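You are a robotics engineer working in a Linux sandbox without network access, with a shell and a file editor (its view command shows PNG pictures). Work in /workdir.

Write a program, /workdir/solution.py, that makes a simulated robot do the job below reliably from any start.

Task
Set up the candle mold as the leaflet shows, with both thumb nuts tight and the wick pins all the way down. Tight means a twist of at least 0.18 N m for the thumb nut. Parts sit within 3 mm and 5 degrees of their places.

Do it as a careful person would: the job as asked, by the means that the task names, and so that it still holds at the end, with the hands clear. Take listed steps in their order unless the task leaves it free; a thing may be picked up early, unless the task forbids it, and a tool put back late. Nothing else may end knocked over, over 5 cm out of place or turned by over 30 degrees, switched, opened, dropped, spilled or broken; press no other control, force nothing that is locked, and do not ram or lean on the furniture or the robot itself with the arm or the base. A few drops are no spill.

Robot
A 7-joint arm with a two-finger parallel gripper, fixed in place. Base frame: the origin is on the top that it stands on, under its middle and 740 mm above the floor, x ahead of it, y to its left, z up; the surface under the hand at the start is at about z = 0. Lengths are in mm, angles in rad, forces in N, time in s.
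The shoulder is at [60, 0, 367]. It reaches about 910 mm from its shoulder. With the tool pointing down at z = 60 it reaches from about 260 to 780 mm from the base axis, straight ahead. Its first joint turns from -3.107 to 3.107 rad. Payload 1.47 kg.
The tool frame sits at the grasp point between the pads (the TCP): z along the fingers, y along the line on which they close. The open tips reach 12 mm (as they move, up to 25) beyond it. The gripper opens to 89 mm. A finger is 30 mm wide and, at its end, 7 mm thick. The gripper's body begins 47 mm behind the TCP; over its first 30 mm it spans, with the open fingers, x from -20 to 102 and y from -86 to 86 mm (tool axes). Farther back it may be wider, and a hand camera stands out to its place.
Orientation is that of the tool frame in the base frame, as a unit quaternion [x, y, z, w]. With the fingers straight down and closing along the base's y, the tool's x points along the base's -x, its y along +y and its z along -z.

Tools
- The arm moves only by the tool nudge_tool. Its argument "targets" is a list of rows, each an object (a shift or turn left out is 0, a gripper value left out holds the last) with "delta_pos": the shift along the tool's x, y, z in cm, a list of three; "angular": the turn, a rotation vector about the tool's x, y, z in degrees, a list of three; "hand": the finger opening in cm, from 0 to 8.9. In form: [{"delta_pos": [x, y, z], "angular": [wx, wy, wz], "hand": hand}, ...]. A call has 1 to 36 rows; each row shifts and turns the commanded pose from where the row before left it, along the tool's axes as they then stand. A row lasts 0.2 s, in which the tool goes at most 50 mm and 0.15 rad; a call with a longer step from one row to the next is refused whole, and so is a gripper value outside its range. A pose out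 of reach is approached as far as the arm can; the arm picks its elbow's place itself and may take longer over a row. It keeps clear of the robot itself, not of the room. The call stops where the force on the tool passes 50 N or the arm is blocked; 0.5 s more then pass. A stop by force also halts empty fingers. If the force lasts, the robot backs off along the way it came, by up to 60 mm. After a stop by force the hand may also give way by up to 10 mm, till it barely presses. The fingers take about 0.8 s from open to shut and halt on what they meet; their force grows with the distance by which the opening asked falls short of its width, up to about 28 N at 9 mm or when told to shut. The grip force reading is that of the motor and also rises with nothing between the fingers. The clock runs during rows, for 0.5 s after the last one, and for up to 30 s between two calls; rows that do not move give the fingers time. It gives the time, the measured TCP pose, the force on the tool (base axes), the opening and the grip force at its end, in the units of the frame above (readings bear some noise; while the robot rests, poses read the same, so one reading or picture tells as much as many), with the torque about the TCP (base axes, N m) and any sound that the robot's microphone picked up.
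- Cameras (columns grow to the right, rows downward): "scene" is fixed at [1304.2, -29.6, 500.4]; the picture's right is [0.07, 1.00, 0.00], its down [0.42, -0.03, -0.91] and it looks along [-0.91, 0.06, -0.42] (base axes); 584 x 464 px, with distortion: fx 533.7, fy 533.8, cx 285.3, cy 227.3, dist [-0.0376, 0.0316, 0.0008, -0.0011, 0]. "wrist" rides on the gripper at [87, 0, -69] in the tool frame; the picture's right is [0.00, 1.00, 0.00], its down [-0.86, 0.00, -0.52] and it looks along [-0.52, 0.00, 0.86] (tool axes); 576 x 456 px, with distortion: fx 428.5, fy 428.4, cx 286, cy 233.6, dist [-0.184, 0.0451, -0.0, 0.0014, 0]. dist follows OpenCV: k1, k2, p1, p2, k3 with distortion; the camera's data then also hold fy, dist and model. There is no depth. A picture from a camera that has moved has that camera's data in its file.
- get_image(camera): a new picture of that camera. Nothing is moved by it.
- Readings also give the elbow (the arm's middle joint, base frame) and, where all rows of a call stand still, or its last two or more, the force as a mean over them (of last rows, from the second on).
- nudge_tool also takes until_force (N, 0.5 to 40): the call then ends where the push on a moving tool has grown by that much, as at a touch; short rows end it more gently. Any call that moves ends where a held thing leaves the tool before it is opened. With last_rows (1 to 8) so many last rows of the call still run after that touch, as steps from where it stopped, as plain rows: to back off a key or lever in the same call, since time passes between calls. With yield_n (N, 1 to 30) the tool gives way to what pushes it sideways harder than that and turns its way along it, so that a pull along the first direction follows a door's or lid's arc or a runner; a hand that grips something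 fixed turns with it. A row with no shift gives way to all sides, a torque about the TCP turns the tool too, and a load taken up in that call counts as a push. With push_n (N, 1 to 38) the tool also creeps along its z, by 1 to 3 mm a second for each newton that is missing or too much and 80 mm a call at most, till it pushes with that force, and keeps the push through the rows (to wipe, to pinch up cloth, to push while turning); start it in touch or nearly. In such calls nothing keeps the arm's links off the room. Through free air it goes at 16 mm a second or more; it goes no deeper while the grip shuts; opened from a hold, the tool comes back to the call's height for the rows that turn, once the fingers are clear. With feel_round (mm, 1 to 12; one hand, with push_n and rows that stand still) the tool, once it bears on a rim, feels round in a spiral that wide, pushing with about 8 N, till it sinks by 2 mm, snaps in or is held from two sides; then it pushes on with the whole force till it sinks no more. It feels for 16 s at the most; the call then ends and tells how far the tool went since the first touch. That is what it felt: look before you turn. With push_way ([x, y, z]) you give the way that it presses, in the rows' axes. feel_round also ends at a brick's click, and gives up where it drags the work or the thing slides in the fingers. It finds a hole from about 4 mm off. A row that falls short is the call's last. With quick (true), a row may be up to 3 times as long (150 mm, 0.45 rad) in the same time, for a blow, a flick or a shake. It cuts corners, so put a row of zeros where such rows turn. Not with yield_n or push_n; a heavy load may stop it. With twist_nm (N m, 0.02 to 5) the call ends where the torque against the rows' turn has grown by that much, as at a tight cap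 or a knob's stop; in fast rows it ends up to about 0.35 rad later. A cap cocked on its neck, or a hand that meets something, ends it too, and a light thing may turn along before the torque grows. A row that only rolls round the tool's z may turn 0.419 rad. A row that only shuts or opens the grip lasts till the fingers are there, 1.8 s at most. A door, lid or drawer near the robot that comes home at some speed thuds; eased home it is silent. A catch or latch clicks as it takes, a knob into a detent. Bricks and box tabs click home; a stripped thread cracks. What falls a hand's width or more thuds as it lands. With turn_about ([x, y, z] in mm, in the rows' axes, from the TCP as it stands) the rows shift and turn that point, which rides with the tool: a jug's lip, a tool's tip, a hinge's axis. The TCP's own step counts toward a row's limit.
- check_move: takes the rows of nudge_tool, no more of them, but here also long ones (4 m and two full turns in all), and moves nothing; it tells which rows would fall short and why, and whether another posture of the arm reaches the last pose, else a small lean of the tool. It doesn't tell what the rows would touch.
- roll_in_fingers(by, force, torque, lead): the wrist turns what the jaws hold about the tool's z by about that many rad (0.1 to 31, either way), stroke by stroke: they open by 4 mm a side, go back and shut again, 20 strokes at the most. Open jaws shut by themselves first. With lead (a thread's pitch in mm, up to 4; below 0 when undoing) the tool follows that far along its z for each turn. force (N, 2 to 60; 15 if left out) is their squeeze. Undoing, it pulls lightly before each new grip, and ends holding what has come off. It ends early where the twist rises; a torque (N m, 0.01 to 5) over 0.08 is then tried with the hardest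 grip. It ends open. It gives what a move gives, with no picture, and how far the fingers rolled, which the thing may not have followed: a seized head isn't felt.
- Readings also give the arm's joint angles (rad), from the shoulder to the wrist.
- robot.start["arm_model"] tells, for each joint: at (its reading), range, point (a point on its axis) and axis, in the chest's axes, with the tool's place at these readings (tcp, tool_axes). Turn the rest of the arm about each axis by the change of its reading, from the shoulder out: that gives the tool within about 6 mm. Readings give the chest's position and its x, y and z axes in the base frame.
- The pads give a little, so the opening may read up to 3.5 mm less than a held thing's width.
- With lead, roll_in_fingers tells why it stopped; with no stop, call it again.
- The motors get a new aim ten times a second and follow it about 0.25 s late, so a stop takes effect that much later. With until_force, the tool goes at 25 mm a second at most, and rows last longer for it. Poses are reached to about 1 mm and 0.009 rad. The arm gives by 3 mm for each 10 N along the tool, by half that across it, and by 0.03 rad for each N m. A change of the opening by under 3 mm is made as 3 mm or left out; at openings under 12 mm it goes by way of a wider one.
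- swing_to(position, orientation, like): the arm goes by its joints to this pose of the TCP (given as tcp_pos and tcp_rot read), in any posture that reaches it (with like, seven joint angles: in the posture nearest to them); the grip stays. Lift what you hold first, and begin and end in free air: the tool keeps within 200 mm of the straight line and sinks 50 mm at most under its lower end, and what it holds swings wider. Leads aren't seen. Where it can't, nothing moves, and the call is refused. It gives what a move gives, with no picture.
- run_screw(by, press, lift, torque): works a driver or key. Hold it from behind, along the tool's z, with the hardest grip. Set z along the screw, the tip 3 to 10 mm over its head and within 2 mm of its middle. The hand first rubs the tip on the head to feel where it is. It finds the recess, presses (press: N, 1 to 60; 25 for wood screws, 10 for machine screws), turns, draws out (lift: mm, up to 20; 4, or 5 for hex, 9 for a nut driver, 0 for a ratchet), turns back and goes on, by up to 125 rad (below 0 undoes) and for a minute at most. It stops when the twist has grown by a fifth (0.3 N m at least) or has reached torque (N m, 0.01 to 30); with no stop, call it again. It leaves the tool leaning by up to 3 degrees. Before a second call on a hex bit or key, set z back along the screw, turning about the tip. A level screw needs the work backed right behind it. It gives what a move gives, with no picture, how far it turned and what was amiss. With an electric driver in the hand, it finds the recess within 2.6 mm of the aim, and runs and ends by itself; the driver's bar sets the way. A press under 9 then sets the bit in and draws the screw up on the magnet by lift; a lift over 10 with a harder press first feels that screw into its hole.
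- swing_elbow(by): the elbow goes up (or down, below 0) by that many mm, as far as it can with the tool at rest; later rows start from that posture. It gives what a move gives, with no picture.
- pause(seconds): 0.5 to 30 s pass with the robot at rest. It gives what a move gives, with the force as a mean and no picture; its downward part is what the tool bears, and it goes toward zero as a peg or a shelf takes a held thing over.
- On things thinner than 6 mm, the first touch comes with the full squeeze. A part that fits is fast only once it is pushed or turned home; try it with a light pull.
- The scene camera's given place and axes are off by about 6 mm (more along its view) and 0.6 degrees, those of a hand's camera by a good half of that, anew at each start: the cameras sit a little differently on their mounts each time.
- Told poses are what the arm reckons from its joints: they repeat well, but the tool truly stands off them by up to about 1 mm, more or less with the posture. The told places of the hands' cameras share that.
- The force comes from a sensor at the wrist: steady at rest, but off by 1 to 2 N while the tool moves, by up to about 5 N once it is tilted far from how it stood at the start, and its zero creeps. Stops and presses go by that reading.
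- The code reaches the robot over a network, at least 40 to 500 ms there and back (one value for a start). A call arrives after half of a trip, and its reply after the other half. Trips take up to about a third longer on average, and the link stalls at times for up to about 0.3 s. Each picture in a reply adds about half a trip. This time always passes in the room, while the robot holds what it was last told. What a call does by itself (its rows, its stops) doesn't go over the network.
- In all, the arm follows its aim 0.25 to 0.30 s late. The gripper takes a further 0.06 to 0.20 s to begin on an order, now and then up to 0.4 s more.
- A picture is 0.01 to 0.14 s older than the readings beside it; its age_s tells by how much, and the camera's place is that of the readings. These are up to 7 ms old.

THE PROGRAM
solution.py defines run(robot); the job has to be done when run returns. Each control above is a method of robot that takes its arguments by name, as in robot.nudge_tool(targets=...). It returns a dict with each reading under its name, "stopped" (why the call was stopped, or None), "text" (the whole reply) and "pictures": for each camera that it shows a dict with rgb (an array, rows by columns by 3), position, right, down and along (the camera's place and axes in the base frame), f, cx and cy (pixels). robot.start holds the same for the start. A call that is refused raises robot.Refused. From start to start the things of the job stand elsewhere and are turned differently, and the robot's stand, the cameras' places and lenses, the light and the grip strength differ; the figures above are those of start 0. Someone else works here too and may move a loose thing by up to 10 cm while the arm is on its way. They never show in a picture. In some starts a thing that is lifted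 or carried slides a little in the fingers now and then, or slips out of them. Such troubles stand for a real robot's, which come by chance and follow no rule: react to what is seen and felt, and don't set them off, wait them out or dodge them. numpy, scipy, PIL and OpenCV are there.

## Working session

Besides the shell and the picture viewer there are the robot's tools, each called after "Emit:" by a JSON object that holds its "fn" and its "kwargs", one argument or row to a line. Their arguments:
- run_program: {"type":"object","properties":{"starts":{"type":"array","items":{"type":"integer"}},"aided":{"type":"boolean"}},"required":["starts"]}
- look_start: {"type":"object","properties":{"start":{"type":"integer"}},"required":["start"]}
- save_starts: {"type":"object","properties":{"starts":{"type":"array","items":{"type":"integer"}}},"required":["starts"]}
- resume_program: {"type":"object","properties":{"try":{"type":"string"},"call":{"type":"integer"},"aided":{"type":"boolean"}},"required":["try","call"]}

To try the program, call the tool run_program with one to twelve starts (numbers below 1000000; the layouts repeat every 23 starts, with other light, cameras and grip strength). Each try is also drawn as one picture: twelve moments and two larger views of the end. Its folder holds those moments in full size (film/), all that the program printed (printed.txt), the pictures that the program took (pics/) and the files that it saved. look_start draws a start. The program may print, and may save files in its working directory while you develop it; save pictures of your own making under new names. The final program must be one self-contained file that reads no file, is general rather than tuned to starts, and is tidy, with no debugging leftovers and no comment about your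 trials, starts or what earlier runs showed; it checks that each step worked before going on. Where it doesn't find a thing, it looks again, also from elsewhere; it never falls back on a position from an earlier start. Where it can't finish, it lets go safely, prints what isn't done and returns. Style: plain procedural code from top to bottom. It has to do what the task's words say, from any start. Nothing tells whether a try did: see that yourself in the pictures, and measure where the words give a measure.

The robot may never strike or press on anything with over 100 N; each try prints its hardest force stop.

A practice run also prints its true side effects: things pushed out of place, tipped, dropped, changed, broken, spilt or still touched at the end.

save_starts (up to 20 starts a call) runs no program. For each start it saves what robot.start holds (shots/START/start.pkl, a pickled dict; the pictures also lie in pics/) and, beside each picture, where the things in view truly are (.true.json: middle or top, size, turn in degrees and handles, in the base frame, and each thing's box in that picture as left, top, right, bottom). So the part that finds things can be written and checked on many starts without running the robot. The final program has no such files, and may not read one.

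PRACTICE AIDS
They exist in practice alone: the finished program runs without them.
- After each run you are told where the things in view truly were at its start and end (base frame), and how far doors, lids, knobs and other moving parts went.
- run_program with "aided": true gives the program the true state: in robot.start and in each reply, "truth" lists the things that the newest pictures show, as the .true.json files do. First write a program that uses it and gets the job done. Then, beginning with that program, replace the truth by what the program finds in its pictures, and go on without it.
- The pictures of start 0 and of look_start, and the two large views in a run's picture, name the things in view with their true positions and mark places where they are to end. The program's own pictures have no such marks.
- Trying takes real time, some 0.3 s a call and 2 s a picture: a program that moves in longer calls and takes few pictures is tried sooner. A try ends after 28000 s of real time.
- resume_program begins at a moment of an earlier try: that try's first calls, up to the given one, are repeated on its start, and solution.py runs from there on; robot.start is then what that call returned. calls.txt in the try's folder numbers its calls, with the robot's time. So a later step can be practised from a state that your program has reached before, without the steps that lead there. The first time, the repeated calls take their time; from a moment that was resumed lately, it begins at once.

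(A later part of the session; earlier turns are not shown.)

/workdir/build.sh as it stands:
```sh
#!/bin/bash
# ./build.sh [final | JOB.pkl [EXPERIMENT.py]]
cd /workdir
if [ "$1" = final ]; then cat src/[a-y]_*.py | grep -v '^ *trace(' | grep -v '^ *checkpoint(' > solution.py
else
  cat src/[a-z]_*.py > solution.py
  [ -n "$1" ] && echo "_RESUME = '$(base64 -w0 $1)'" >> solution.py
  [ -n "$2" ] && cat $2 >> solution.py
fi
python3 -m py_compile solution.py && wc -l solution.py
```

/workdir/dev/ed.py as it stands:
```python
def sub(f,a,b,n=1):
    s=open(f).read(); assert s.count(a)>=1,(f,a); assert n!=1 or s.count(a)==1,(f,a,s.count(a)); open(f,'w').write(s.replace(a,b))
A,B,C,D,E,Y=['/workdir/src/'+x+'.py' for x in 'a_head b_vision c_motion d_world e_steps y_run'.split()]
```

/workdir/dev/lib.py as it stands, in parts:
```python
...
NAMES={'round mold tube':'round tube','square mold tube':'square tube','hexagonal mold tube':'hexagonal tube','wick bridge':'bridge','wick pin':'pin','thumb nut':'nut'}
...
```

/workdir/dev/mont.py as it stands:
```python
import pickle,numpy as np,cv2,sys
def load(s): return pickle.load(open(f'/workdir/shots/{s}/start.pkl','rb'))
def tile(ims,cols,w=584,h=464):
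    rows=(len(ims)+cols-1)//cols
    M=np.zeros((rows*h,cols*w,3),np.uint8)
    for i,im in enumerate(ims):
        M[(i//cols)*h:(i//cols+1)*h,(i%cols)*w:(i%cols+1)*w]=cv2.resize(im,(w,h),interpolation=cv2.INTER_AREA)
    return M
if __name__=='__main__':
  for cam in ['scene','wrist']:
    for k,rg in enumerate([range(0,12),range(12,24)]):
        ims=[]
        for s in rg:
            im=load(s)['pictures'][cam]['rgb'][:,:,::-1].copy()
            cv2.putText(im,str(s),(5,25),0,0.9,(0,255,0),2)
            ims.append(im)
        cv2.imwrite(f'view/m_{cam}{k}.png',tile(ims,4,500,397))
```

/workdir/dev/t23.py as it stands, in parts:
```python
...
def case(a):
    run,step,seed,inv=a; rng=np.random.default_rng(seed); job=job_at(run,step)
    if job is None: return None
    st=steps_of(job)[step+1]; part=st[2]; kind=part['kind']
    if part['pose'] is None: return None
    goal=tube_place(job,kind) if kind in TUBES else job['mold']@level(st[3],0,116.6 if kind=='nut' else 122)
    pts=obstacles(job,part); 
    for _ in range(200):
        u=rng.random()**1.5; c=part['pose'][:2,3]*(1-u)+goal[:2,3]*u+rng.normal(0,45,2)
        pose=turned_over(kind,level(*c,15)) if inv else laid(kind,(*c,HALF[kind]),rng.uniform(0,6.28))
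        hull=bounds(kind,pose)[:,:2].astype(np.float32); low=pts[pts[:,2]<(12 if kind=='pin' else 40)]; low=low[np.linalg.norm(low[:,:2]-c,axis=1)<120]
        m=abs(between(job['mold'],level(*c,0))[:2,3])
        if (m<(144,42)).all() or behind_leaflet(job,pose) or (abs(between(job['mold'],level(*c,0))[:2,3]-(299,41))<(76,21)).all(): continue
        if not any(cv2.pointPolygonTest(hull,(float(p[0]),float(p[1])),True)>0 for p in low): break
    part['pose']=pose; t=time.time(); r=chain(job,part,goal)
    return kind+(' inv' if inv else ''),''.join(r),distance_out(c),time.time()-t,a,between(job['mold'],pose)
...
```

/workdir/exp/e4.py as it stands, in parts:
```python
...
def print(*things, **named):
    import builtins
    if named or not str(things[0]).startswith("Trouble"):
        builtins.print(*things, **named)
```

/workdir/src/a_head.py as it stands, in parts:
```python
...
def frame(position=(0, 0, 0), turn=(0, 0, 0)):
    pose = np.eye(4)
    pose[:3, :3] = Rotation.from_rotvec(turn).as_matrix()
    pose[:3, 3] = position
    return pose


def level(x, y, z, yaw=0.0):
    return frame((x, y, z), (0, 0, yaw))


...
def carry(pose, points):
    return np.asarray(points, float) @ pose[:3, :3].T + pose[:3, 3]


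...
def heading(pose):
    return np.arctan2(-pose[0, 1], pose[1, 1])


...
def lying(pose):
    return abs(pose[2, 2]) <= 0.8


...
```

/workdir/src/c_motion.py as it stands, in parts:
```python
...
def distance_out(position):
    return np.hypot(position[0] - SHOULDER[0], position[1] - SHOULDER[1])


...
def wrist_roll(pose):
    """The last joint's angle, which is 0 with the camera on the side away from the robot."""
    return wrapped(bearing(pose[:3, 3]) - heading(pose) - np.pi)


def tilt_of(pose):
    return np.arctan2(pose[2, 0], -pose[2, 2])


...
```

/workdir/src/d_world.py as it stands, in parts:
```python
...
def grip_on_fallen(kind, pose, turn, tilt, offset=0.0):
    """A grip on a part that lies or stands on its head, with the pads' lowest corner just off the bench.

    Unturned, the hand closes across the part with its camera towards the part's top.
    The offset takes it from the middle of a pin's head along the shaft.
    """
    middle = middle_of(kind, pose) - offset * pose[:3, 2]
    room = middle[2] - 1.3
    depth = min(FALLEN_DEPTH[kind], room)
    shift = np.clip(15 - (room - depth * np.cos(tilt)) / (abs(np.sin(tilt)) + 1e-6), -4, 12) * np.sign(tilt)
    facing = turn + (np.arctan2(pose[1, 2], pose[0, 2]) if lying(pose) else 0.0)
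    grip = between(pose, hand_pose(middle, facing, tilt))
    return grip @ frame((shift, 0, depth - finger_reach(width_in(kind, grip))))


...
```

```bash
cd /workdir && cat > /tmp/e.py <<'EOF'
exec(open('/workdir/dev/ed.py').read())
sub(D,'if lying(pose) else 0.0)','if lying(pose) else heading(pose))')
EOF
python3 /tmp/e.py; sed -i "s/turned_over(kind,level(\*c,15))/turned_over(kind,level(*c,15,rng.uniform(0,6)))/" dev/t23.py; time python3 dev/t23.py 1 2 3 5 6
```

```text
hexagonal tube [('Uok', 25), ('LUok', 13)] max cpu 1
nut [('LUok', 21), ('Uok', 15), ('STUCK', 2)] max cpu 1
nut inv [('LUok', 23), ('ILUok', 15)] max cpu 5
round tube [('Uok', 22), ('LUok', 16), ('STUCK', 2)] max cpu 1
square tube [('Uok', 23), ('LUok', 15), ('STUCK', 2)] max cpu 1
real	1m27.041s
user	2m47.458s
sys	0m0.514s
```

```bash
cd /workdir && ./build.sh "" exp/e4.py
```

```text
1751 solution.py
```

Emit:
{"fn": "run_program", "kwargs": {
  "starts": [3,5,6,10],
  "aided": true
}}

```text
start 3: the program ran to its end; ended at 687 s after 404 calls; force stops 0; side effects: none; picture: runs/024_start3/film.png
truly, at the start (base frame, mm): round mold tube middle [248.0, 729.0, 33.0], turned 80.0 degrees; square mold tube middle [411.0, 500.0, 33.0], turned -88.0 degrees; hexagonal mold tube middle [151.0, 646.0, 33.0], turned 135.0 degrees; wick bridge middle [114.0, 442.0, 7.0], turned 114.0 degrees; wick pin middle [334.0, 203.0, 59.0], turned -90.0 degrees; wick pin middle [333.0, 151.0, 59.0], turned -90.0 degrees; wick pin middle [334.0, 98.0, 59.0], turned -90.0 degrees; thumb nut middle [215.0, 267.0, 8.0], turned 37.0 degrees; thumb nut middle [382.0, 410.0, 8.0], turned -59.0 degrees; kitchen scale tare button middle [471.0, -109.0, 19.0], slid to -0.0 (shut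 0.0, open 2.0); kitchen scale middle [565.0, -70.0, 9.0], turned -100.0 degrees
truly, at the end (base frame, mm): round mold tube middle [293.0, 522.0, 49.0], turned 70.0 degrees; square mold tube middle [293.0, 450.0, 49.0], turned -90.0 degrees; hexagonal mold tube middle [293.0, 378.0, 49.0], turned 150.0 degrees; wick bridge middle [293.0, 449.0, 89.0], turned 90.0 degrees; wick pin middle [292.0, 378.0, 69.0], turned -74.0 degrees; wick pin middle [292.0, 449.0, 69.0], turned 44.0 degrees; wick pin middle [293.0, 521.0, 69.0], turned -116.0 degrees; thumb nut middle [293.0, 325.0, 109.0], turned -94.0 degrees; thumb nut middle [293.0, 575.0, 109.0], turned -80.0 degrees; leaflet middle [602.0, 475.0, 133.0], turned -88.0 degrees
truly, parts that move: kitchen scale tare button slides from 0 (shut) to 2 (open) mm: -0 at the start, -0 to -0 on the way, -0 at the end
The mold is set up.
cpu 40 calls 404 pictures 74

start 5: the program ran to its end; ended at 1152 s after 542 calls; force stops 0; side effects: none; picture: runs/024_start5/film.png
truly, at the start (base frame, mm): round mold tube middle [330.0, 685.0, 33.0], turned -117.0 degrees; square mold tube middle [417.0, 526.0, 33.0], turned -39.0 degrees; hexagonal mold tube middle [334.0, 588.0, 33.0], turned -166.0 degrees; wick bridge middle [121.0, 389.0, 7.0], turned -100.0 degrees; wick pin middle [334.0, 103.0, 59.0], turned -90.0 degrees; wick pin middle [333.0, 51.0, 59.0], turned -90.0 degrees; wick pin middle [334.0, -2.0, 59.0], turned -90.0 degrees; thumb nut middle [400.0, 60.0, 8.0], turned -108.0 degrees; thumb nut middle [377.0, 204.0, 8.0], turned 48.0 degrees; leaflet middle [575.0, 258.0, 133.0], turned -97.0 degrees
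truly, at the end (base frame, mm): round mold tube middle [293.0, 422.0, 49.0], turned -132.0 degrees; square mold tube middle [293.0, 350.0, 49.0], turned 0.0 degrees; hexagonal mold tube middle [293.0, 278.0, 49.0], turned -150.0 degrees; wick bridge middle [292.0, 350.0, 89.0], turned -90.0 degrees; wick pin middle [292.0, 278.0, 69.0], turned 59.0 degrees; wick pin middle [292.0, 350.0, 69.0], turned -54.0 degrees; wick pin middle [40.0, 589.0, 8.0], turned 11.0 degrees; thumb nut middle [293.0, 225.0, 109.0], turned 76.0 degrees; thumb nut middle [293.0, 475.0, 109.0], turned 6.0 degrees
truly, parts that move: kitchen scale tare button slides from 0 (shut) to 2 (open) mm: -0 at the start, -0 to -0 on the way, -0 at the end
FAILED third pin
The mold is set up.
cpu 55 calls 542 pictures 89

start 6: the program ran to its end; ended at 915 s after 503 calls; force stops 0; side effects: none; picture: runs/024_start6/film.png
truly, at the start (base frame, mm): round mold tube middle [259.0, 189.0, 33.0], turned 135.0 degrees; square mold tube middle [313.0, 426.0, 33.0], turned -157.0 degrees; hexagonal mold tube middle [47.0, 303.0, 33.0], turned 169.0 degrees; wick bridge middle [601.0, 128.0, 7.0], turned 153.0 degrees; wick pin middle [597.0, 334.0, 59.0], turned 0.0 degrees; wick pin middle [649.0, 333.0, 59.0], turned 0.0 degrees; wick pin middle [702.0, 334.0, 59.0], turned 0.0 degrees; thumb nut middle [410.0, 439.0, 8.0], turned -23.0 degrees; thumb nut middle [468.0, 463.0, 8.0], turned -116.0 degrees; leaflet middle [385.0, 608.0, 133.0], turned -1.0 degrees; milk pan middle [-150.0, 565.0, 49.0], turned 160.0 degrees
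truly, at the end (base frame, mm): round mold tube middle [279.0, 293.0, 49.0], turned 135.0 degrees; square mold tube middle [350.0, 293.0, 49.0], turned -180.0 degrees; hexagonal mold tube middle [422.0, 293.0, 49.0], turned 60.0 degrees; wick bridge middle [351.0, 292.0, 89.0], turned -180.0 degrees; wick pin middle [279.0, 292.0, 69.0], turned 23.0 degrees; wick pin middle [604.0, 469.0, 6.0], turned -137.0 degrees; wick pin middle [423.0, 292.0, 69.0], turned -8.0 degrees; thumb nut middle [225.0, 293.0, 109.0], turned -87.0 degrees; thumb nut middle [475.0, 293.0, 109.0], turned -113.0 degrees; leaflet middle [385.0, 608.0, 133.0], turned -1.0 degrees
truly, parts that move: kitchen scale tare button slides from 0 (shut) to 2 (open) mm: -0 at the start, -0 to -0 on the way, -0 at the end
FAILED second pin
The mold is set up.
cpu 60 calls 503 pictures 103

start 10: the program ran to its end; ended at 1514 s after 757 calls; force stops 0; side effects: none; picture: runs/024_start10/film.png
truly, at the start (base frame, mm): round mold tube middle [336.0, 309.0, 33.0], turned 135.0 degrees; square mold tube middle [104.0, 342.0, 33.0], turned -59.0 degrees; hexagonal mold tube middle [214.0, 316.0, 33.0], turned 70.0 degrees; wick bridge middle [303.0, -30.0, 7.0], turned -161.0 degrees; wick pin middle [597.0, 234.0, 59.0], turned 0.0 degrees; wick pin middle [649.0, 233.0, 59.0], turned 0.0 degrees; wick pin middle [702.0, 234.0, 59.0], turned 0.0 degrees; thumb nut middle [717.0, 82.0, 8.0], turned 179.0 degrees; thumb nut middle [426.0, 287.0, 8.0], turned 59.0 degrees
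truly, at the end (base frame, mm): round mold tube middle [279.0, 193.0, 49.0], turned 135.0 degrees; square mold tube middle [350.0, 193.0, 49.0], turned 90.0 degrees; hexagonal mold tube middle [422.0, 193.0, 49.0], turned -60.0 degrees; wick bridge middle [351.0, 194.0, 89.0], turned 180.0 degrees; wick pin middle [279.0, 194.0, 69.0], turned 31.0 degrees; wick pin middle [433.0, 230.0, 55.0], turned 11.0 degrees; wick pin middle [423.0, 194.0, 69.0], turned -135.0 degrees; thumb nut middle [475.0, 193.0, 109.0], turned 103.0 degrees; thumb nut middle [225.0, 193.0, 109.0], turned 83.0 degrees; leaflet middle [431.0, 481.0, 133.0], turned 5.0 degrees
truly, parts that move: kitchen scale tare button slides from 0 (shut) to 2 (open) mm: -0 at the start, -0 to -0 on the way, -0 at the end
FAILED second pin
The mold is set up.
cpu 226 calls 757 pictures 170
```

```bash
cd /workdir && for r in runs/024*; do echo $r; grep -h "##\|!!\|Error" $r/trace.txt | cut -c1-200; done
```

```text
runs/024_start10
[64] !! a move was stopped: stopped in row 1: the held thing left the tool; the commanded pose is now the measured one
[100] !! the square tube could not be put down
[104] !! the square tube could not be put down
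[106] !! a swing was stopped: the held thing left the tool; the commanded pose is now the measured one
[211] ## dropped first nut 13 18 [([717.0, 82.0, 8.0], 0), ([222.0, 246.0, 15.0], 127)]
[211] !! test drop
[270] !! the arm fell short of its aim
[287] !! there is no room to grip the first nut
[502] ## dropped second pin 7 12 [([279.0, 193.0, 69.0], 1), ([433.0, 230.0, 55.0], 11), ([702.0, 234.0, 59.0], 1)]
[502] !! test drop
[530] !! the arm fell short of its aim
[600] !! the second pin was not found
[670] !! the second pin was not found
[671] ## FAILED second pin
[686] ## dropped third pin 5 12 [([279.0, 193.0, 69.0], 1), ([433.0, 230.0, 55.0], 11), ([508.0, 237.0, 8.0], 90)]
[686] !! test drop
runs/024_start3
[210] ## dropped second pin 4 12 [([294.0, 379.0, 69.0], 2), ([361.0, 316.0, 8.0], 90), ([334.0, 98.0, 59.0], 1)]
[210] !! test drop
[301] ## dropped third pin 0 14 [([292.0, 378.0, 69.0], 1), ([292.0, 449.0, 69.0], 1), ([381.0, 123.0, 6.0], 86)]
[301] !! test drop
[332] !! the fingers did not close on the third pin
runs/024_start5
[155] ## dropped second nut 8 24 [([377.0, 146.0, 8.0], 180), ([293.0, 475.0, 109.0], 0)]
[155] !! test drop
[185] !! the hand met something on its way to the second nut
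[220] !! the hand met something on its way to the second nut
[336] ## dropped first pin 2 6 [([443.0, 298.0, 8.0], 90), ([333.0, 51.0, 59.0], 1), ([334.0, -2.0, 59.0], 1)]
[336] !! test drop
[394] !! the arm fell short of its aim
[396] !! the arm fell short of its aim
[398] !! the arm fell short of its aim
[486] ## dropped third pin 11 14 [([293.0, 279.0, 69.0], 1), ([293.0, 351.0, 69.0], 1), ([317.0, 396.0, 26.0], 113)]
[486] !! test drop
[525] !! the third pin could not be put down
[529] !! the third pin could not be put down
[533] !! the third pin could not be put down
[537] !! the third pin could not be put down
[537] ## FAILED third pin
runs/024_start6
[138] ## dropped first nut 11 18 [([286.0, 433.0, 8.0], 180), ([468.0, 463.0, 8.0], 0)]
[138] !! test drop
[250] ## dropped second nut 15 24 [([225.0, 293.0, 109.0], 0), ([480.0, 380.0, 8.0], 0)]
[250] !! test drop
[361] ## dropped second pin 6 12 [([278.0, 292.0, 69.0], 1), ([604.0, 469.0, 6.0], 86), ([702.0, 334.0, 59.0], 1)]
[361] !! test drop
[385] !! there is no room to grip the second pin
[409] !! there is no room to grip the second pin
[433] !! there is no room to grip the second pin
[434] ## FAILED second pin
[449] ## dropped third pin 4 12 [([278.0, 292.0, 69.0], 1), ([604.0, 469.0, 6.0], 86), ([611.0, 13.0, 8.0], 90)]
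[449] !! test drop
```

```bash
cd /workdir && echo "--- start 5"; awk -F'[][]' '$2>=155 && $2<=260' runs/024_start5/trace.txt | cut -c1-210; echo ...; awk -F'[][]' '$2>=336' runs/024_start5/trace.txt | cut -c1-230
```

```text
--- start 5
[155] ## dropped second nut 8 24 [([377.0, 146.0, 8.0], 180), ([293.0, 475.0, 109.0], 0)]
[155] !! test drop
[160]   nut at [0.58 0.78] -11.62 0.27
[173]   found second nut [378.93 147.46] 3.25
[173]   plan second nut 0.60 tilt -0.00 0.00 at [ 0.    0.   12.32] rolls -0.15 -0.02
[176]   check every row is in reach
[183]   seen [ 0.15 -0.39 -0.  ] [ 0. -0.  0.]
[185] !! the hand met something on its way to the second nut
[187]   plan second nut 1.80 tilt -0.00 0.00 at [ 0.    0.   12.32] rolls 0.11 -0.02
[190]   check every row is in reach
[197]   seen [-0.03 -0.25  0.  ] [-0. -0. -0.]
[201]   regrip 26.80 0.31
[205]   gripped 26.40 moved [ -2.57  -0.51 -14.74] fit 0.78
[211]   put down True 0.46 tilt 0.01 roll 0.08 at [123.79 349.59   0.  ] [ 0. -0. -1.] [1.3, 0.452, 0.042, 2.601, -0.236, 0.086, 0.262]
[214]   plan second nut inf
[214]   plan second nut inf
[214]   plan second nut 3.95 tilt 1.15 -0.42 at [-16.58   0.   -25.14] rolls 1.70 0.60
[215]   arc 0.00 0.08 to 1.15 1.70 357.07 388.76
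[218]   check every row is in reach
[220] !! the hand met something on its way to the second nut
[225]   nut at [ 0. -0.] 5.60 0.00
[238]   found second nut [124.5  352.29] -1.59
[238]   plan second nut 0.60 tilt 0.00 0.00 at [ 0.    0.   12.32] rolls 0.11 -0.02
[241]   check every row is in reach
[242]   seen [-0.2  -0.49 -0.  ] [ 0.  0. -0.]
[246]   regrip 26.40 0.20
[250]   gripped 24.90 moved [ -2.54  -0.94 -14.93] fit 0.75
[256]   put down True -0.02 tilt -0.00 roll -0.04 at [ 73.75 399.54   0.  ] [ 0. -0. -1.] [1.506, 0.51, 0.023, 2.45, -0.068, 0.185, 0.014]
[259]   plan second nut inf
[259]   plan second nut inf
[259]   plan second nut 3.67 tilt 1.15 -0.42 at [-16.58  -0.   -25.14] rolls 1.58 -0.46
...
[336] ## dropped first pin 2 6 [([443.0, 298.0, 8.0], 90), ([333.0, 51.0, 59.0], 1), ([334.0, -2.0, 59.0], 1)]
[336] !! test drop
[340]   confirm first pin [0. 0. 0.] -0.00 fit 0.00 1.00
[353]   hint first pin [454.15 261.61 -12.74] 0.94
[357]   close look 1 first pin [454.15 261.61   8.  ] 0.00
[360]   close look 2 first pin [454.15 261.61   8.  ] 0.59 [461.82 260.29   4.68] [ 0.46 -0.89  0.  ]
[360]   plan first pin inf
[360]   plan first pin 2.36 tilt -0.00 0.00 at [-21.28   0.44 -64.94] rolls -1.37 -0.48
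[363]   check every row is in reach
[367]   gripped fallen 4.00 [0.08 0.14 0.78] [0.651, 0.651, 0.026, 2.14, -0.047, 0.347, -1.339]
[373]   put down True -3.62 tilt 0.00 roll -0.48 at [128.68 437.58   8.  ] [ 0.38 -0.92  0.  ] [1.445, 0.681, 0.031, 2.075, -0.009, 0.393, -0.483]
[380]   close look 1 first pin [123.71 449.59   8.  ] 0.00
[383]   close look 2 first pin [123.71 449.59   8.  ] 0.69 [120.86 451.43   9.09] [ 0.38 -0.92 -0.01]
[383]   plan first pin 3.20 tilt 0.80 -0.78 at [-20.25   2.89  -4.41] rolls -0.54 -0.04
[386]   check every row is in reach
[390]   gripped fallen 16.00 [ 0.89 -1.13 -0.87] [3.058, -1.756, -1.93, 2.484, 0.7, -0.824, -2.457]
[393]   arc 0.80 -0.54 to -0.78 -0.04 382.85 511.70
[394] !! the arm fell short of its aim
[395]   arc 0.52 -0.44 to 0.79 1.47 524.71 438.03
[396] !! the arm fell short of its aim
[397]   arc 0.54 -0.32 to 0.79 1.45 475.02 390.06
[398] !! the arm fell short of its aim
[399]   arc 0.68 0.44 to 0.79 1.45 450.20 366.27
[403]   put down True 2.72 tilt 0.79 roll 1.45 at [110.71 449.59   8.  ] [-1.  0.  0.] [1.852, 1.127, 0.113, 1.672, 1.984, -1.004, -0.182]
[410]   close look 1 first pin [123.71 449.59   8.  ] 0.00
[413]   close look 2 first pin [123.71 449.59   8.  ] 0.84 [122.96 448.97   8.11] [-1.    0.01  0.05]
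[413]   plan first pin 1.90 tilt 0.80 -0.72 at [-20.9    0.27  -4.04] rolls 1.46 0.09
[416]   check every row is in reach
[420]   gripped fallen 15.60 [-1.44 -0.16 -0.37] [1.801, 0.744, -0.056, 2.059, -1.061, 0.883, 2.69]
[426]   peck 0.00 0 True 1.62
[429]   peck 2.50 0 True 1.72
[432]   peck -2.50 0 True 1.52
[435]   peck 5.00 0 False -8.28
[436]   down -3.38 [-2.3, -2.0, 0.6]
[440]   confirm first pin [ 0.42 -1.77  0.04] -0.47 fit 0.84 1.00
[445]   pressed -0.36
[445] == 9 t 942.20
[445]   plan second pin 2.12 tilt -0.15 -0.15 at [2.09 0.   4.95] rolls 0.04 0.19
[448]   check every row is in reach
[449]   seen [-0.83 -0.1  -0.  ] [-0.  0.  0.]
[454]   gripped 16.00 moved [ 0.43 -0.43  0.44] fit 0.65
[459]   in hand 0.80
[461]   peck 0.00 0 False -8.36
[462]   down -0.47 [-0.8, -1.0, 5.0]
[466]   confirm second pin [ 1.3  -1.1   1.89] -13.10 fit 0.94 1.00
[471]   pressed -0.36
[471] == 10 t 999.80
[471]   plan third pin 2.20 tilt -0.15 -0.15 at [2.09 0.   4.95] rolls 0.02 0.27
[474]   check every row is in reach
[475]   seen [ 0.07  0.52 -0.  ] [-0. -0. -0.]
[480]   gripped 16.00 moved [ 0.31 -0.35  0.45] fit 0.81
[486] ## dropped third pin 11 14 [([293.0, 279.0, 69.0], 1), ([293.0, 351.0, 69.0], 1), ([317.0, 396.0, 26.0], 113)]
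[486] !! test drop
[490]   confirm third pin [0. 0. 0.] -0.00 fit 0.00 1.00
[503]   hint third pin [352.34 391.33 -13.56] 0.68
[507]   close look 1 third pin [352.34 391.33   8.  ] 0.00
[510]   close look 2 third pin [352.34 391.33   8.  ] 0.41 [351.73 399.53   8.9 ] [ 1.   -0.01 -0.01]
[513]   close look 3 third pin [352.34 391.33   8.  ] 0.54 [353.25 399.06  10.02] [ 0.89  0.09 -0.44]
[513]   plan third pin inf
[513]   plan third pin 2.05 tilt -0.15 0.31 at [-20.73   0.34 -15.39] rolls 0.83 -0.12
[516]   check every row is in reach
[520]   gripped fallen 15.60 [-0.34 -0.23 -0.08] [0.752, 0.71, 0.143, 1.986, 0.017, 0.555, 0.754]
[525]   put down True 80.88 tilt 0.30 roll -0.12 at [123.64 537.59   8.  ] [0. 1. 0.] [1.655, 0.463, -0.147, 2.265, 0.511, 0.127, -0.539]
[525] !! the third pin could not be put down
[529]   put down True 80.83 tilt 0.31 roll -0.13 at [123.69 487.59   8.  ] [0. 1. 0.] [1.405, 0.353, 0.052, 2.475, 0.171, 0.007, -0.293]
[529] !! the third pin could not be put down
[533]   put down True 80.89 tilt 0.31 roll -0.15 at [123.73 437.59   8.  ] [0. 1. 0.] [1.204, 0.265, 0.131, 2.642, -0.333, -0.075, 0.086]
[533] !! the third pin could not be put down
[537]   put down True 80.79 tilt 0.31 roll -0.03 at [ 73.73 437.54   8.  ] [0. 1. 0.] [1.611, 0.251, -0.014, 2.665, 0.243, -0.086, -0.218]
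[537] !! the third pin could not be put down
[537] ## FAILED third pin
[541] == 11 t 1150.10
```

```bash
cd /workdir && cat > dev/show.py <<'EOF'
import pickle,sys
L=pickle.load(open(sys.argv[1]+'/log.pkl','rb'))
for s in sys.argv[2:]:
    a,b=(s.split('-')*2)[:2]
    for i in range(int(a),int(b)+1):
        n,k,r=L[i]; print(i,n,{x:(len(v) if x=='targets' else v) for x,v in k.items() if x not in('like','orientation','position')},r.get('tcp_pos'),r.get('ft_force'),r.get('grip_width'),r.get('joint angles'),(r.get('stopped') or '')[:60], r['text'][:150] if 'refused' in n else '')
EOF
python3 dev/show.py runs/024_start5 183-185 214-219 383-394; echo "--- start 6"; awk -F'[][]' '$2>=361 && $2<=386' runs/024_start6/trace.txt | cut -c1-230;  echo "--- start 10"; awk -F'[][]' '($2>=64 && $2<=135) || ($2>=211 && $2<=320) || ($2>=502 && $2<=600)' runs/024_start10/trace.txt | grep -v "check every" | cut -c1-200
```

```text
183 nudge_tool {'targets': 2} [378.8, 147.2, 163.5] [-0.2, -0.7, 0.4] 37.2 [0.417, -0.073, 0.016, 2.669, 0.005, 0.543, -0.152]  
184 nudge_tool {'targets': 34, 'until_force': 5} [379.6, 147.4, 29.6] [-0.6, -0.7, 0.4] 37.2 [0.421, 0.431, 0.005, 2.627, -0.021, 0.082, -0.133] stopped in row 34: the force on the tool changed by as much  
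185 nudge_tool {'targets': 1} [379.6, 147.4, 29.7] [-0.3, -0.7, 0.4] 49.2 [0.421, 0.431, 0.005, 2.628, -0.021, 0.082, -0.133]  
214 refused swing_to {} None None None None  it found no way there; nothing moved
215 nudge_tool {'targets': 18} [107.4, 353.7, 175.5] [-1.2, -1.3, -0.3] 37.6 [1.932, 0.459, 0.017, 2.192, -0.829, 1.473, 2.754]  
216 nudge_tool {'targets': 4} [107.6, 353.8, 175.6] [-1.0, -1.5, 0.2] 88.7 [1.932, 0.461, 0.017, 2.192, -0.831, 1.473, 2.754]  
217 check_move {'targets': 26} None None None None  
218 nudge_tool {'targets': 1} [107.6, 353.9, 176.4] [-1.0, -1.3, 0.3] 37.2 [1.932, 0.459, 0.017, 2.192, -0.829, 1.475, 2.752]  
219 nudge_tool {'targets': 35, 'until_force': 5} [108.0, 354.3, 158.0] [-0.7, -1.6, 0.2] 37.2 [1.927, 0.508, 0.017, 2.178, -0.838, 1.449, 2.779] stopped in row 6: the arm was blocked (arm near the robot's  
383 swing_to {} [123.8, 443.2, 261.4] [0.2, 0.4, -0.6] 88.7 [2.567, -0.597, -1.342, 2.784, -0.007, -0.079, -0.864]  
384 nudge_tool {'targets': 4} [124.0, 443.4, 261.7] [0.0, 0.5, -0.7] 88.7 [2.567, -0.595, -1.34, 2.784, -0.005, -0.079, -0.864]  
385 check_move {'targets': 36} None None None None  
386 nudge_tool {'targets': 1} [124.1, 443.4, 261.6] [0.0, 0.5, -0.5] 30.0 [2.567, -0.595, -1.34, 2.784, -0.005, -0.079, -0.864]  
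387 nudge_tool {'targets': 35, 'until_force': 5} [124.8, 442.1, 28.4] [0.3, 0.4, -0.5] 30.0 [3.058, -1.758, -1.93, 2.484, 0.698, -0.824, -2.457]  
388 nudge_tool {'targets': 1} [125.1, 442.2, 28.7] [0.1, 0.5, -0.5] 30.0 [3.058, -1.756, -1.93, 2.484, 0.7, -0.824, -2.457]  
389 nudge_tool {'targets': 1} [125.1, 442.2, 28.6] [0.1, 0.6, -0.3] 16.0 [3.058, -1.756, -1.93, 2.484, 0.7, -0.824, -2.457]  
390 nudge_tool {'targets': 6} [124.8, 441.8, 73.9] [0.0, 0.7, -0.4] 16.0 [3.06, -1.669, -1.817, 2.543, 0.817, -0.848, -2.424]  
391 nudge_tool {'targets': 5} [124.5, 442.5, 236.6] [0.2, 0.6, -0.9] 16.0 [3.06, -1.428, -1.323, 2.52, 1.407, -0.913, -2.498]  
392 refused swing_to {} None None None None  it found no way there; nothing moved
393 nudge_tool {'targets': 18} [167.3, 422.2, 237.7] [-0.3, 0.4, -0.3] 16.0 [3.056, -0.627, -1.515, 2.264, 2.206, -0.559, -2.793]  
394 refused swing_to {} None None None None  it found no way there; nothing moved
--- start 6
[361] ## dropped second pin 6 12 [([278.0, 292.0, 69.0], 1), ([604.0, 469.0, 6.0], 86), ([702.0, 334.0, 59.0], 1)]
[361] !! test drop
[365]   confirm second pin [0. 0. 0.] -0.00 fit 0.00 1.00
[378]   hint second pin [575.56 499.25  -8.1 ] 0.89
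[382]   close look 1 second pin [575.56 499.25   8.  ] 0.00
[385]   close look 2 second pin [575.56 499.25   8.  ] 0.65 [573.62 494.78   8.63] [-0.75  0.66  0.04]
[385]   plan second pin inf
[385]   plan second pin inf
[385] !! there is no room to grip the second pin
--- start 10
[64] !! a move was stopped: stopped in row 1: the held thing left the tool; the commanded pose is now the measured one
[68]   confirm square tube [ 1.88 -0.59  1.12] -16.11 fit 0.11 1.00
[81]   hint square tube [292.17 107.32  25.52] 0.90
[85]   close look 1 square tube [292.17 107.32  23.5 ] 0.00
[88]   close look 2 square tube [292.17 107.32  23.5 ] 0.69 [291.43 106.11  22.35] [ 0.25  0.97 -0.  ]
[88]   plan square tube inf
[88]   plan square tube inf
[88]   plan square tube 1.11 tilt 0.30 0.30 at [ -9.32   0.11 -25.95] rolls 2.28 0.35
[95]   gripped fallen 46.80 [ 0.09 -0.54  0.04] [0.312, 0.349, 0.147, 2.71, -0.789, 0.394, 3.056]
[100]   put down True 25.06 tilt 0.30 roll 0.36 at [595.91 -13.27  23.5 ] [-0.92  0.38  0.  ] [-0.105, 0.672, 0.019, 2.063, -0.672, 0.148, 0.958]
[100] !! the square tube could not be put down
[104]   put down True 24.92 tilt 0.29 roll 0.40 at [570.88  11.7   23.5 ] [-0.92  0.38  0.  ] [-0.035, 0.625, -0.016, 2.149, -0.749, 0.117, 1.084]
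[104] !! the square tube could not be put down
[106] !! a swing was stopped: the held thing left the tool; the commanded pose is now the measured one
[110]   confirm square tube [0. 0. 0.] -0.00 fit 0.00 1.00
[123]   found square tube [725.47 -85.87] 50.33
[123]   plan square tube 0.17 tilt 0.00 0.00 at [ 0.    0.   -9.95] rolls 0.56 0.59
[127]   seen [-2.45 -0.55  0.  ] [0. 0. 0.]
[132]   gripped 46.80 moved [ 0.69 -1.16  1.64] fit 1.00
[211] ## dropped first nut 13 18 [([717.0, 82.0, 8.0], 0), ([222.0, 246.0, 15.0], 127)]
[211] !! test drop
[216]   nut at [ 0.25 -0.1 ] 1.52 0.12
[229]   hint first nut [221.35 234.04  -2.85] 0.64
[233]   close look 1 first nut [221.35 234.04  13.5 ] 0.00
[236]   close look 2 first nut [221.35 234.04  13.5 ] 0.43 [224.23 244.02   8.98] [ 0.09 -0.97 -0.24]
[239]   close look 3 first nut [221.35 234.04  13.5 ] 0.53 [223.05 249.2   18.06] [ 0.07 -0.81 -0.58]
[239]   hint first nut [721.07 280.29  11.88] 0.57
[243]   close look 1 first nut [721.07 280.29  13.5 ] 0.00
[246]   close look 2 first nut [721.07 280.29  13.5 ] 0.34 [685.63 255.52  57.35] [-0.    0.82 -0.57]
[249]   close look 3 first nut [721.07 280.29  13.5 ] 0.28 [685.71 256.44  50.37] [ 0.    0.99 -0.12]
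[249]   hint first nut [753.55 220.3    1.98] 0.56
[253]   close look 1 first nut [753.55 220.3   13.5 ] 0.00
[256]   close look 2 first nut [753.55 220.3   13.5 ] 0.36 [708.28 198.07  43.49] [-0.    0.9   0.44]
[259]   close look 3 first nut [753.55 220.3   13.5 ] 0.30 [704.63 210.6   57.75] [ 0.   -1.    0.04]
[269]   arc 0.00 0.00 to 0.00 0.00 290.00 284.46
[270] !! the arm fell short of its aim
[274]   nut at [ 0.25 -0.18] 1.58 0.12
[287]   found first nut [220.65 251.32] 15.14
[287]   plan first nut inf
[287]   plan first nut inf
[287]   plan first nut inf
[287]   plan first nut inf
[287] !! there is no room to grip the first nut
[291]   nut at [ 0.31 -0.29] 0.94 0.17
[304]   hint first nut [721.29 280.35  13.57] 0.60
[308]   close look 1 first nut [721.29 280.35  13.5 ] 0.00
[311]   close look 2 first nut [721.29 280.35  13.5 ] 0.41 [676.24 265.22  32.06] [-0.01 -0.86  0.51]
[314]   close look 3 first nut [721.29 280.35  13.5 ] 0.35 [681.78 264.92  45.89] [-0.   -0.99  0.1 ]
[314]   hint first nut [220.08 244.81   8.  ] 0.56
[318]   close look 1 first nut [220.08 244.81  13.5 ] 0.00
[502] ## dropped second pin 7 12 [([279.0, 193.0, 69.0], 1), ([433.0, 230.0, 55.0], 11), ([702.0, 234.0, 59.0], 1)]
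[502] !! test drop
[506]   confirm second pin [0.81 0.36 0.02] -1.51 fit 0.18 1.00
[529]   arc 0.00 0.00 to 0.00 0.00 290.00 284.46
[530] !! the arm fell short of its aim
[534]   confirm second pin [0.77 0.14 0.03] -14.60 fit 0.15 1.00
[557]   arc 0.00 0.00 to 0.00 0.00 290.00 284.46
[590]   hint second pin [547.96 172.43   9.37] 0.55
[594]   close look 1 second pin [547.96 172.43   8.  ] 0.00
[597]   close look 2 second pin [547.96 172.43   8.  ] 0.00
[600]   close look 3 second pin [547.96 172.43   8.  ] 0.00
[600] !! the second pin was not found
```

```bash
cd /workdir && cat > dev/t27.py <<'EOF'
from lib import *
import collections
D=collections.defaultdict(list)
for s in range(23):
    T=json.load(open(f'shots/{s}/pics/000_scene.true.json'))['things']
    pins=[t for t in T if t['name']=='wick pin']
    if len(pins)<3: print(s,'pins',len(pins)); continue
    c=np.mean([t['centre'] for t in pins],axis=0); m=level(c[0],c[1],0,np.radians(pins[0]['yaw']))@level(-299.3,-41,0)
    print(s,m[:2,3].round(),round(pins[0]['yaw']),[(t['name'],carry(np.linalg.inv(m),t['centre']).round().tolist(),t.get('size')) for t in T if t['name'] not in NAMES and t['name']!='leaflet' and 'button' not in t['name']])
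rows=[]
for f in sorted(glob.glob('runs/0[12]*/log.pkl')):
    for i,(n,a,r) in enumerate(pickle.load(open(f,'rb'))):
        if 'joint angles' in r and abs(r['joint angles'][2])>0.5 and i>3:
            t=frame(r['tcp_pos'],Rotation.from_quat(r['tcp_rot']).as_rotvec())
            rows.append((f[5:-8],round(tilt_of(t),1),round(wrist_roll(t),1),round(distance_out(t[:3,3]),-1),round(abs(r['joint angles'][2]),1)))
C=collections.defaultdict(float)
for r in rows: C[r[:4]]=max(C[r[:4]],r[4])
print(len(C)); print([k+(v,) for k,v in C.items()][:60])
print(pickle.load(open('runs/024_start5/log.pkl','rb'))[219][2]['stopped'])
EOF
python3 dev/t27.py
```

```text
0 [450.  93.] 0 []
1 [525. 111.] -135 []
2 [ 490. -146.] -45 []
3 [293. 450.] -90 [('kitchen scale', [520.0, 272.0, 9.0], [170.0, 220.0, 18.0])]
4 [293. 450.] -90 []
5 [293. 350.] -90 []
6 [350. 293.] 0 [('milk pan', [-500.0, 272.0, 49.0], [288.0, 145.0, 98.0])]
7 [293. 550.] -90 []
8 [243. 500.] -90 []
9 [450.  93.] 0 []
10 [350. 193.] 0 []
11 [350. 293.] 0 []
12 [293. 450.] -90 []
13 [400. 293.] 0 [('milk pan', [-500.0, 272.0, 49.0], [288.0, 145.0, 98.0])]
14 [455. -40.] -45 []
15 [243. 500.] -90 []
16 [243. 500.] -90 []
17 [350. 293.] 0 []
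18 [ 600. -243.] -180 []
19 [450. 293.] 0 []
20 [ 450. -293.] -180 []
21 [400. 243.] 0 []
22 [400. 243.] 0 []
330
[('010_start18', np.float64(-0.0), np.float64(2.1), np.float64(540.0), 0.7), ('010_start20', np.float64(-0.0), np.float64(2.0), np.float64(440.0), 0.7), ('010_start20', np.float64(0.5), np.float64(-0.0), np.float64(450.0), 1.1), ('010_start20', np.float64(0.5), np.float64(-0.0), np.float64(550.0), 1.3), ('010_start20', np.float64(0.5), np.float64(-0.0), np.float64(650.0), 1.2), ('010_start20', np.float64(0.5), np.float64(0.0), np.float64(400.0), 2.2), ('010_start20', np.float64(0.5), np.float64(0.0), np.float64(290.0), 2.6), ('010_start23', np.float64(-0.0), np.float64(-2.0), np.float64(350.0), 0.7), ('010_start23', np.float64(-0.0), np.float64(-0.6), np.float64(470.0), 0.8), ('010_start23', np.float64(-0.0), np.float64(0.6), np.float64(470.0), 1.0), ('010_start23', np.float64(-0.0), np.float64(2.0), np.float64(360.0), 0.9), ('010_start23', np.float64(0.5), np.float64(0.0), np.float64(360.0), 1.1), ('010_start23', np.float64(0.5), np.float64(-0.0), np.float64(290.0), 0.6), ('010_start23', np.float64(0.5), np.float64(-0.0), np.float64(560.0), 1.2), ('010_start23', np.float64(0.5), np.float64(-0.0), np.float64(530.0), 1.2), ('010_start7', np.float64(-0.0), np.float64(0.6), np.float64(670.0), 0.6), ('010_start7', np.float64(-0.0), np.float64(2.1), np.float64(540.0), 1.0), ('011_start1', np.float64(0.3), np.float64(0.0), np.float64(480.0), 0.6), ('011_start10', np.float64(-0.0), np.float64(2.0), np.float64(310.0), 0.5), ('011_start20', np.float64(0.3), np.float64(0.0), np.float64(480.0), 0.6), ('011_start35', np.float64(0.4), np.float64(0.0), np.float64(490.0), 0.6), ('012_start23', np.float64(0.0), np.float64(0.0), np.float64(270.0), 0.6), ('012_start23', np.float64(0.0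), np.float64(0.5), np.float64(230.0), 0.7), ('013_start23', np.float64(-0.0), np.float64(2.3), np.float64(400.0), 0.6), ('014_start0', np.float64(-0.0), np.float64(2.3), np.float64(400.0), 0.6), ('014_start1', np.float64(-0.0), np.float64(0.8), np.float64(480.0), 0.5), ('014_start1', np.float64(0.0), np.float64(2.3), np.float64(480.0), 0.9), ('014_start1', np.float64(0.0), np.float64(-0.3), np.float64(280.0), 0.8), ('014_start1', np.float64(-0.0), np.float64(2.8), np.float64(590.0), 0.8), ('015_start1', np.float64(0.0), np.float64(2.8), np.float64(580.0), 0.8), ('015_start1', np.float64(-0.0), np.float64(2.8), np.float64(590.0), 0.8), ('015_start1', np.float64(0.0), np.float64(-2.9), np.float64(590.0), 0.6), ('016_start1', np.float64(-0.0), np.float64(0.8), np.float64(480.0), 0.5), ('016_start1', np.float64(0.0), np.float64(2.3), np.float64(480.0), 0.8), ('016_start1', np.float64(-0.0), np.float64(2.4), np.float64(480.0), 0.9), ('016_start1', np.float64(0.0), np.float64(-0.3), np.float64(280.0), 0.8), ('016_start1', np.float64(0.0), np.float64(3.1), np.float64(590.0), 0.6), ('016_start1', np.float64(0.0), np.float64(-3.1), np.float64(590.0), 0.6), ('016_start1', np.float64(-0.0), np.float64(3.1), np.float64(380.0), 1.5), ('016_start1', np.float64(-0.0), np.float64(2.9), np.float64(380.0), 1.3), ('016_start1', np.float64(0.0), np.float64(2.9), np.float64(370.0), 1.3), ('016_start1', np.float64(-0.0), np.float64(-0.5), np.float64(380.0), 0.5), ('016_start1', np.float64(-0.0), np.float64(-3.0), np.float64(590.0), 0.6), ('016_start2', np.float64(-0.0), np.float64(2.4), np.float64(460.0), 0.8), ('016_start2', np.float64(0.5), np.float64(-2.1), np.float64(220.0), 0.6), ('016_start2', np.float64(-0.0), np.float64(3.1), np.float64(350.0), 1.7), ('016_start2', np.float64(0.0), np.float64(3.0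), np.float64(350.0), 2.2), ('016_start2', np.float64(-0.0), np.float64(-0.2), np.float64(350.0), 1.8), ('016_start2', np.float64(-0.0), np.float64(3.1), np.float64(570.0), 0.6), ('016_start2', np.float64(0.0), np.float64(-3.1), np.float64(570.0), 0.7), ('016_start2', np.float64(0.0), np.float64(-3.0), np.float64(570.0), 0.7), ('016_start3', np.float64(-0.0), np.float64(0.8), np.float64(510.0), 0.6), ('016_start3', np.float64(0.0), np.float64(2.3), np.float64(510.0), 0.9), ('016_start4', np.float64(-0.0), np.float64(0.8), np.float64(510.0), 0.6), ('016_start4', np.float64(-0.0), np.float64(2.4), np.float64(510.0), 0.9), ('016_start4', np.float64(0.5), np.float64(0.1), np.float64(570.0), 0.5), ('016_start4', np.float64(0.0), np.float64(3.1), np.float64(620.0), 0.8), ('016_start4', np.float64(-0.0), np.float64(-3.1), np.float64(620.0), 0.5), ('016_start4', np.float64(0.0), np.float64(3.1), np.float64(630.0), 0.8), ('016_start4', np.float64(0.0), np.float64(-2.6), np.float64(620.0), 0.7)]
stopped in row 6: the arm was blocked (arm near the robot's body); the commanded pose is now the measured one
```

```bash
cd /workdir && ls runs/024_start10/pics | grep png | awk -F_ '$1>=84 && $1<=125' | tr '\n' ' '; python3 dev/show.py runs/024_start10 95-105; python3 - <<'EOF'
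import sys; sys.path.insert(0,'/workdir/dev')
import cv2,glob,numpy as np
fs=['runs/024_start10/pics/000_scene.png']+[f for f in sorted(glob.glob('runs/024_start10/pics/*wrist.png')) if 110<=int(f.split('/')[-1].split('_')[0])<=124][1:4]
ims=[cv2.resize(cv2.imread(f),(576,456)) for f in fs]
cv2.imwrite('view/a.png',np.vstack([np.hstack(ims[:2]),np.hstack(ims[2:4])]))
EOF
```

```text
086_wrist.png 090_wrist.png 094_wrist.png 097_wrist.png 101_wrist.png 106_wrist.png 110_wrist.png 95 nudge_tool {'targets': 3} [292.5, 112.2, 51.8] [0.1, -0.1, -0.5] 47.3 [0.278, 0.257, 0.204, 2.747, -0.684, 0.44, 2.969]  
96 nudge_tool {'targets': 4} [292.3, 112.7, 175.9] [0.0, -0.1, -1.0] 46.8 [0.286, -0.278, 0.319, 2.784, -0.147, 0.852, 2.515]  
97 swing_to {} [620.1, -23.4, 175.9] [0.0, -0.2, -0.7] 46.8 [-0.295, 0.382, 0.26, 2.124, -0.485, 0.396, 0.754]  
98 nudge_tool {'targets': 4} [619.4, -22.9, 142.6] [0.2, 0.0, -1.1] 46.8 [-0.248, 0.456, 0.199, 2.122, -0.553, 0.325, 0.819]  
99 nudge_tool {'targets': 25, 'until_force': 4} [619.3, -21.9, 58.0] [0.0, 0.1, 0.2] 46.8 [-0.105, 0.672, 0.019, 2.063, -0.672, 0.148, 0.958] stopped in row 24: the force on the tool changed by as much  
100 nudge_tool {'targets': 8} [618.3, -21.4, 176.0] [0.3, 0.0, -0.9] 46.8 [-0.274, 0.377, 0.241, 2.128, -0.456, 0.398, 0.735]  
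101 swing_to {} [594.2, 1.2, 175.6] [-0.3, 0.3, -0.6] 46.8 [-0.232, 0.314, 0.236, 2.222, -0.478, 0.372, 0.805]  
102 nudge_tool {'targets': 4} [594.6, 1.7, 142.6] [0.3, -0.3, -0.7] 46.8 [-0.183, 0.394, 0.171, 2.213, -0.562, 0.3, 0.881]  
103 nudge_tool {'targets': 25, 'until_force': 4} [593.7, 3.6, 57.7] [0.0, 0.1, 0.4] 46.8 [-0.035, 0.625, -0.016, 2.149, -0.749, 0.117, 1.084] stopped in row 24: the force on the tool changed by as much  
104 nudge_tool {'targets': 8} [593.6, 4.1, 175.2] [0.0, 0.3, -1.0] 46.8 [-0.23, 0.314, 0.239, 2.222, -0.485, 0.374, 0.815]  
105 swing_to {} [591.7, -3.3, 172.5] [0.3, 0.1, 0.0] 6.7 [0.108, 0.304, -0.112, 2.246, 0.374, 0.326, -0.59] the held thing left the tool; the commanded pose is now the  Traceback (most recent call last):
  File "<stdin>", line 5, in <module>
    return _nx.concatenate(arrs, 1, dtype=dtype, casting=casting)
           ~~~~~~~~~~~~~~~^^^^^^^^^^^^^^^^^^^^^^^^^^^^^^^^^^^^^^^
ValueError: need at least one array to concatenate
```

View /workdir/view/a.png

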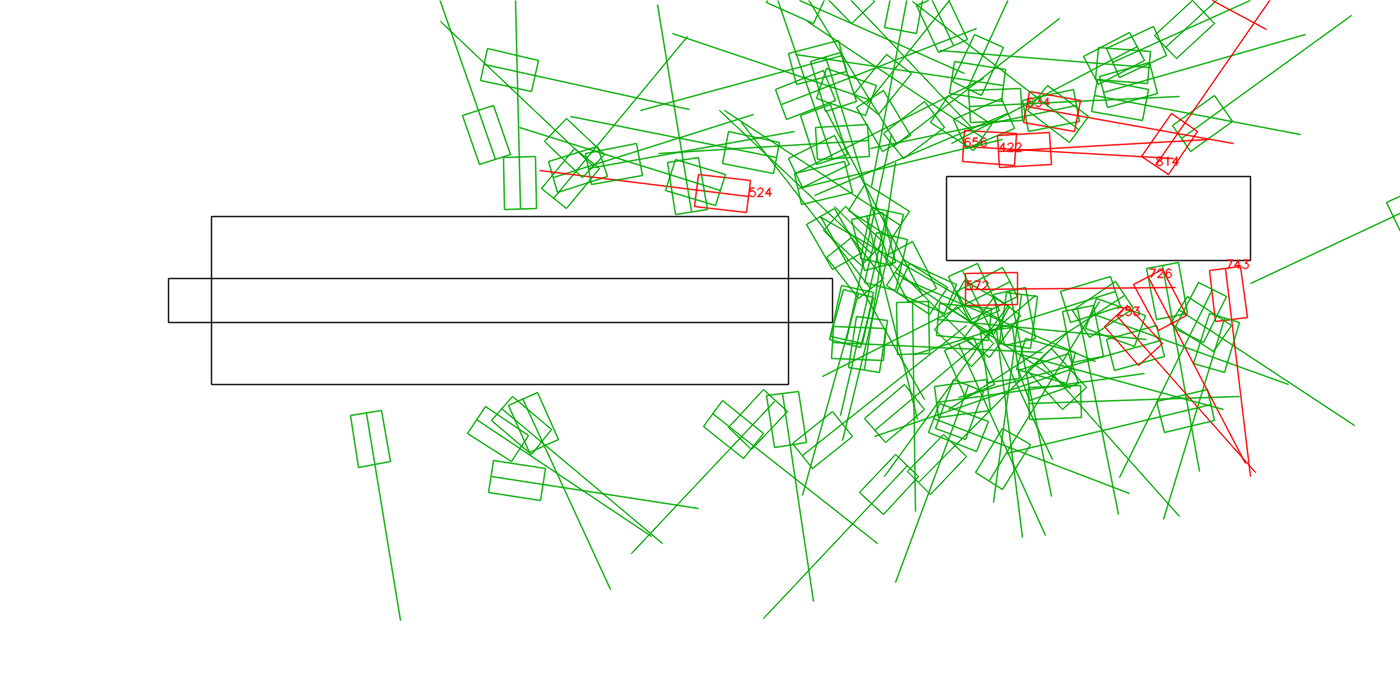

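```bash
cd /workdir && python3 - <<'EOF'
import cv2,glob,numpy as np
fs=['runs/024_start10/pics/000_scene.png']+[f'runs/024_start10/pics/{n}_wrist.png' for n in ('097','101','106')]
ims=[cv2.resize(cv2.imread(f),(576,456)) for f in fs]
cv2.imwrite('view/a.png',np.vstack([np.hstack(ims[:2]),np.hstack(ims[2:4])]))
EOF
```

```text
(no output)
```

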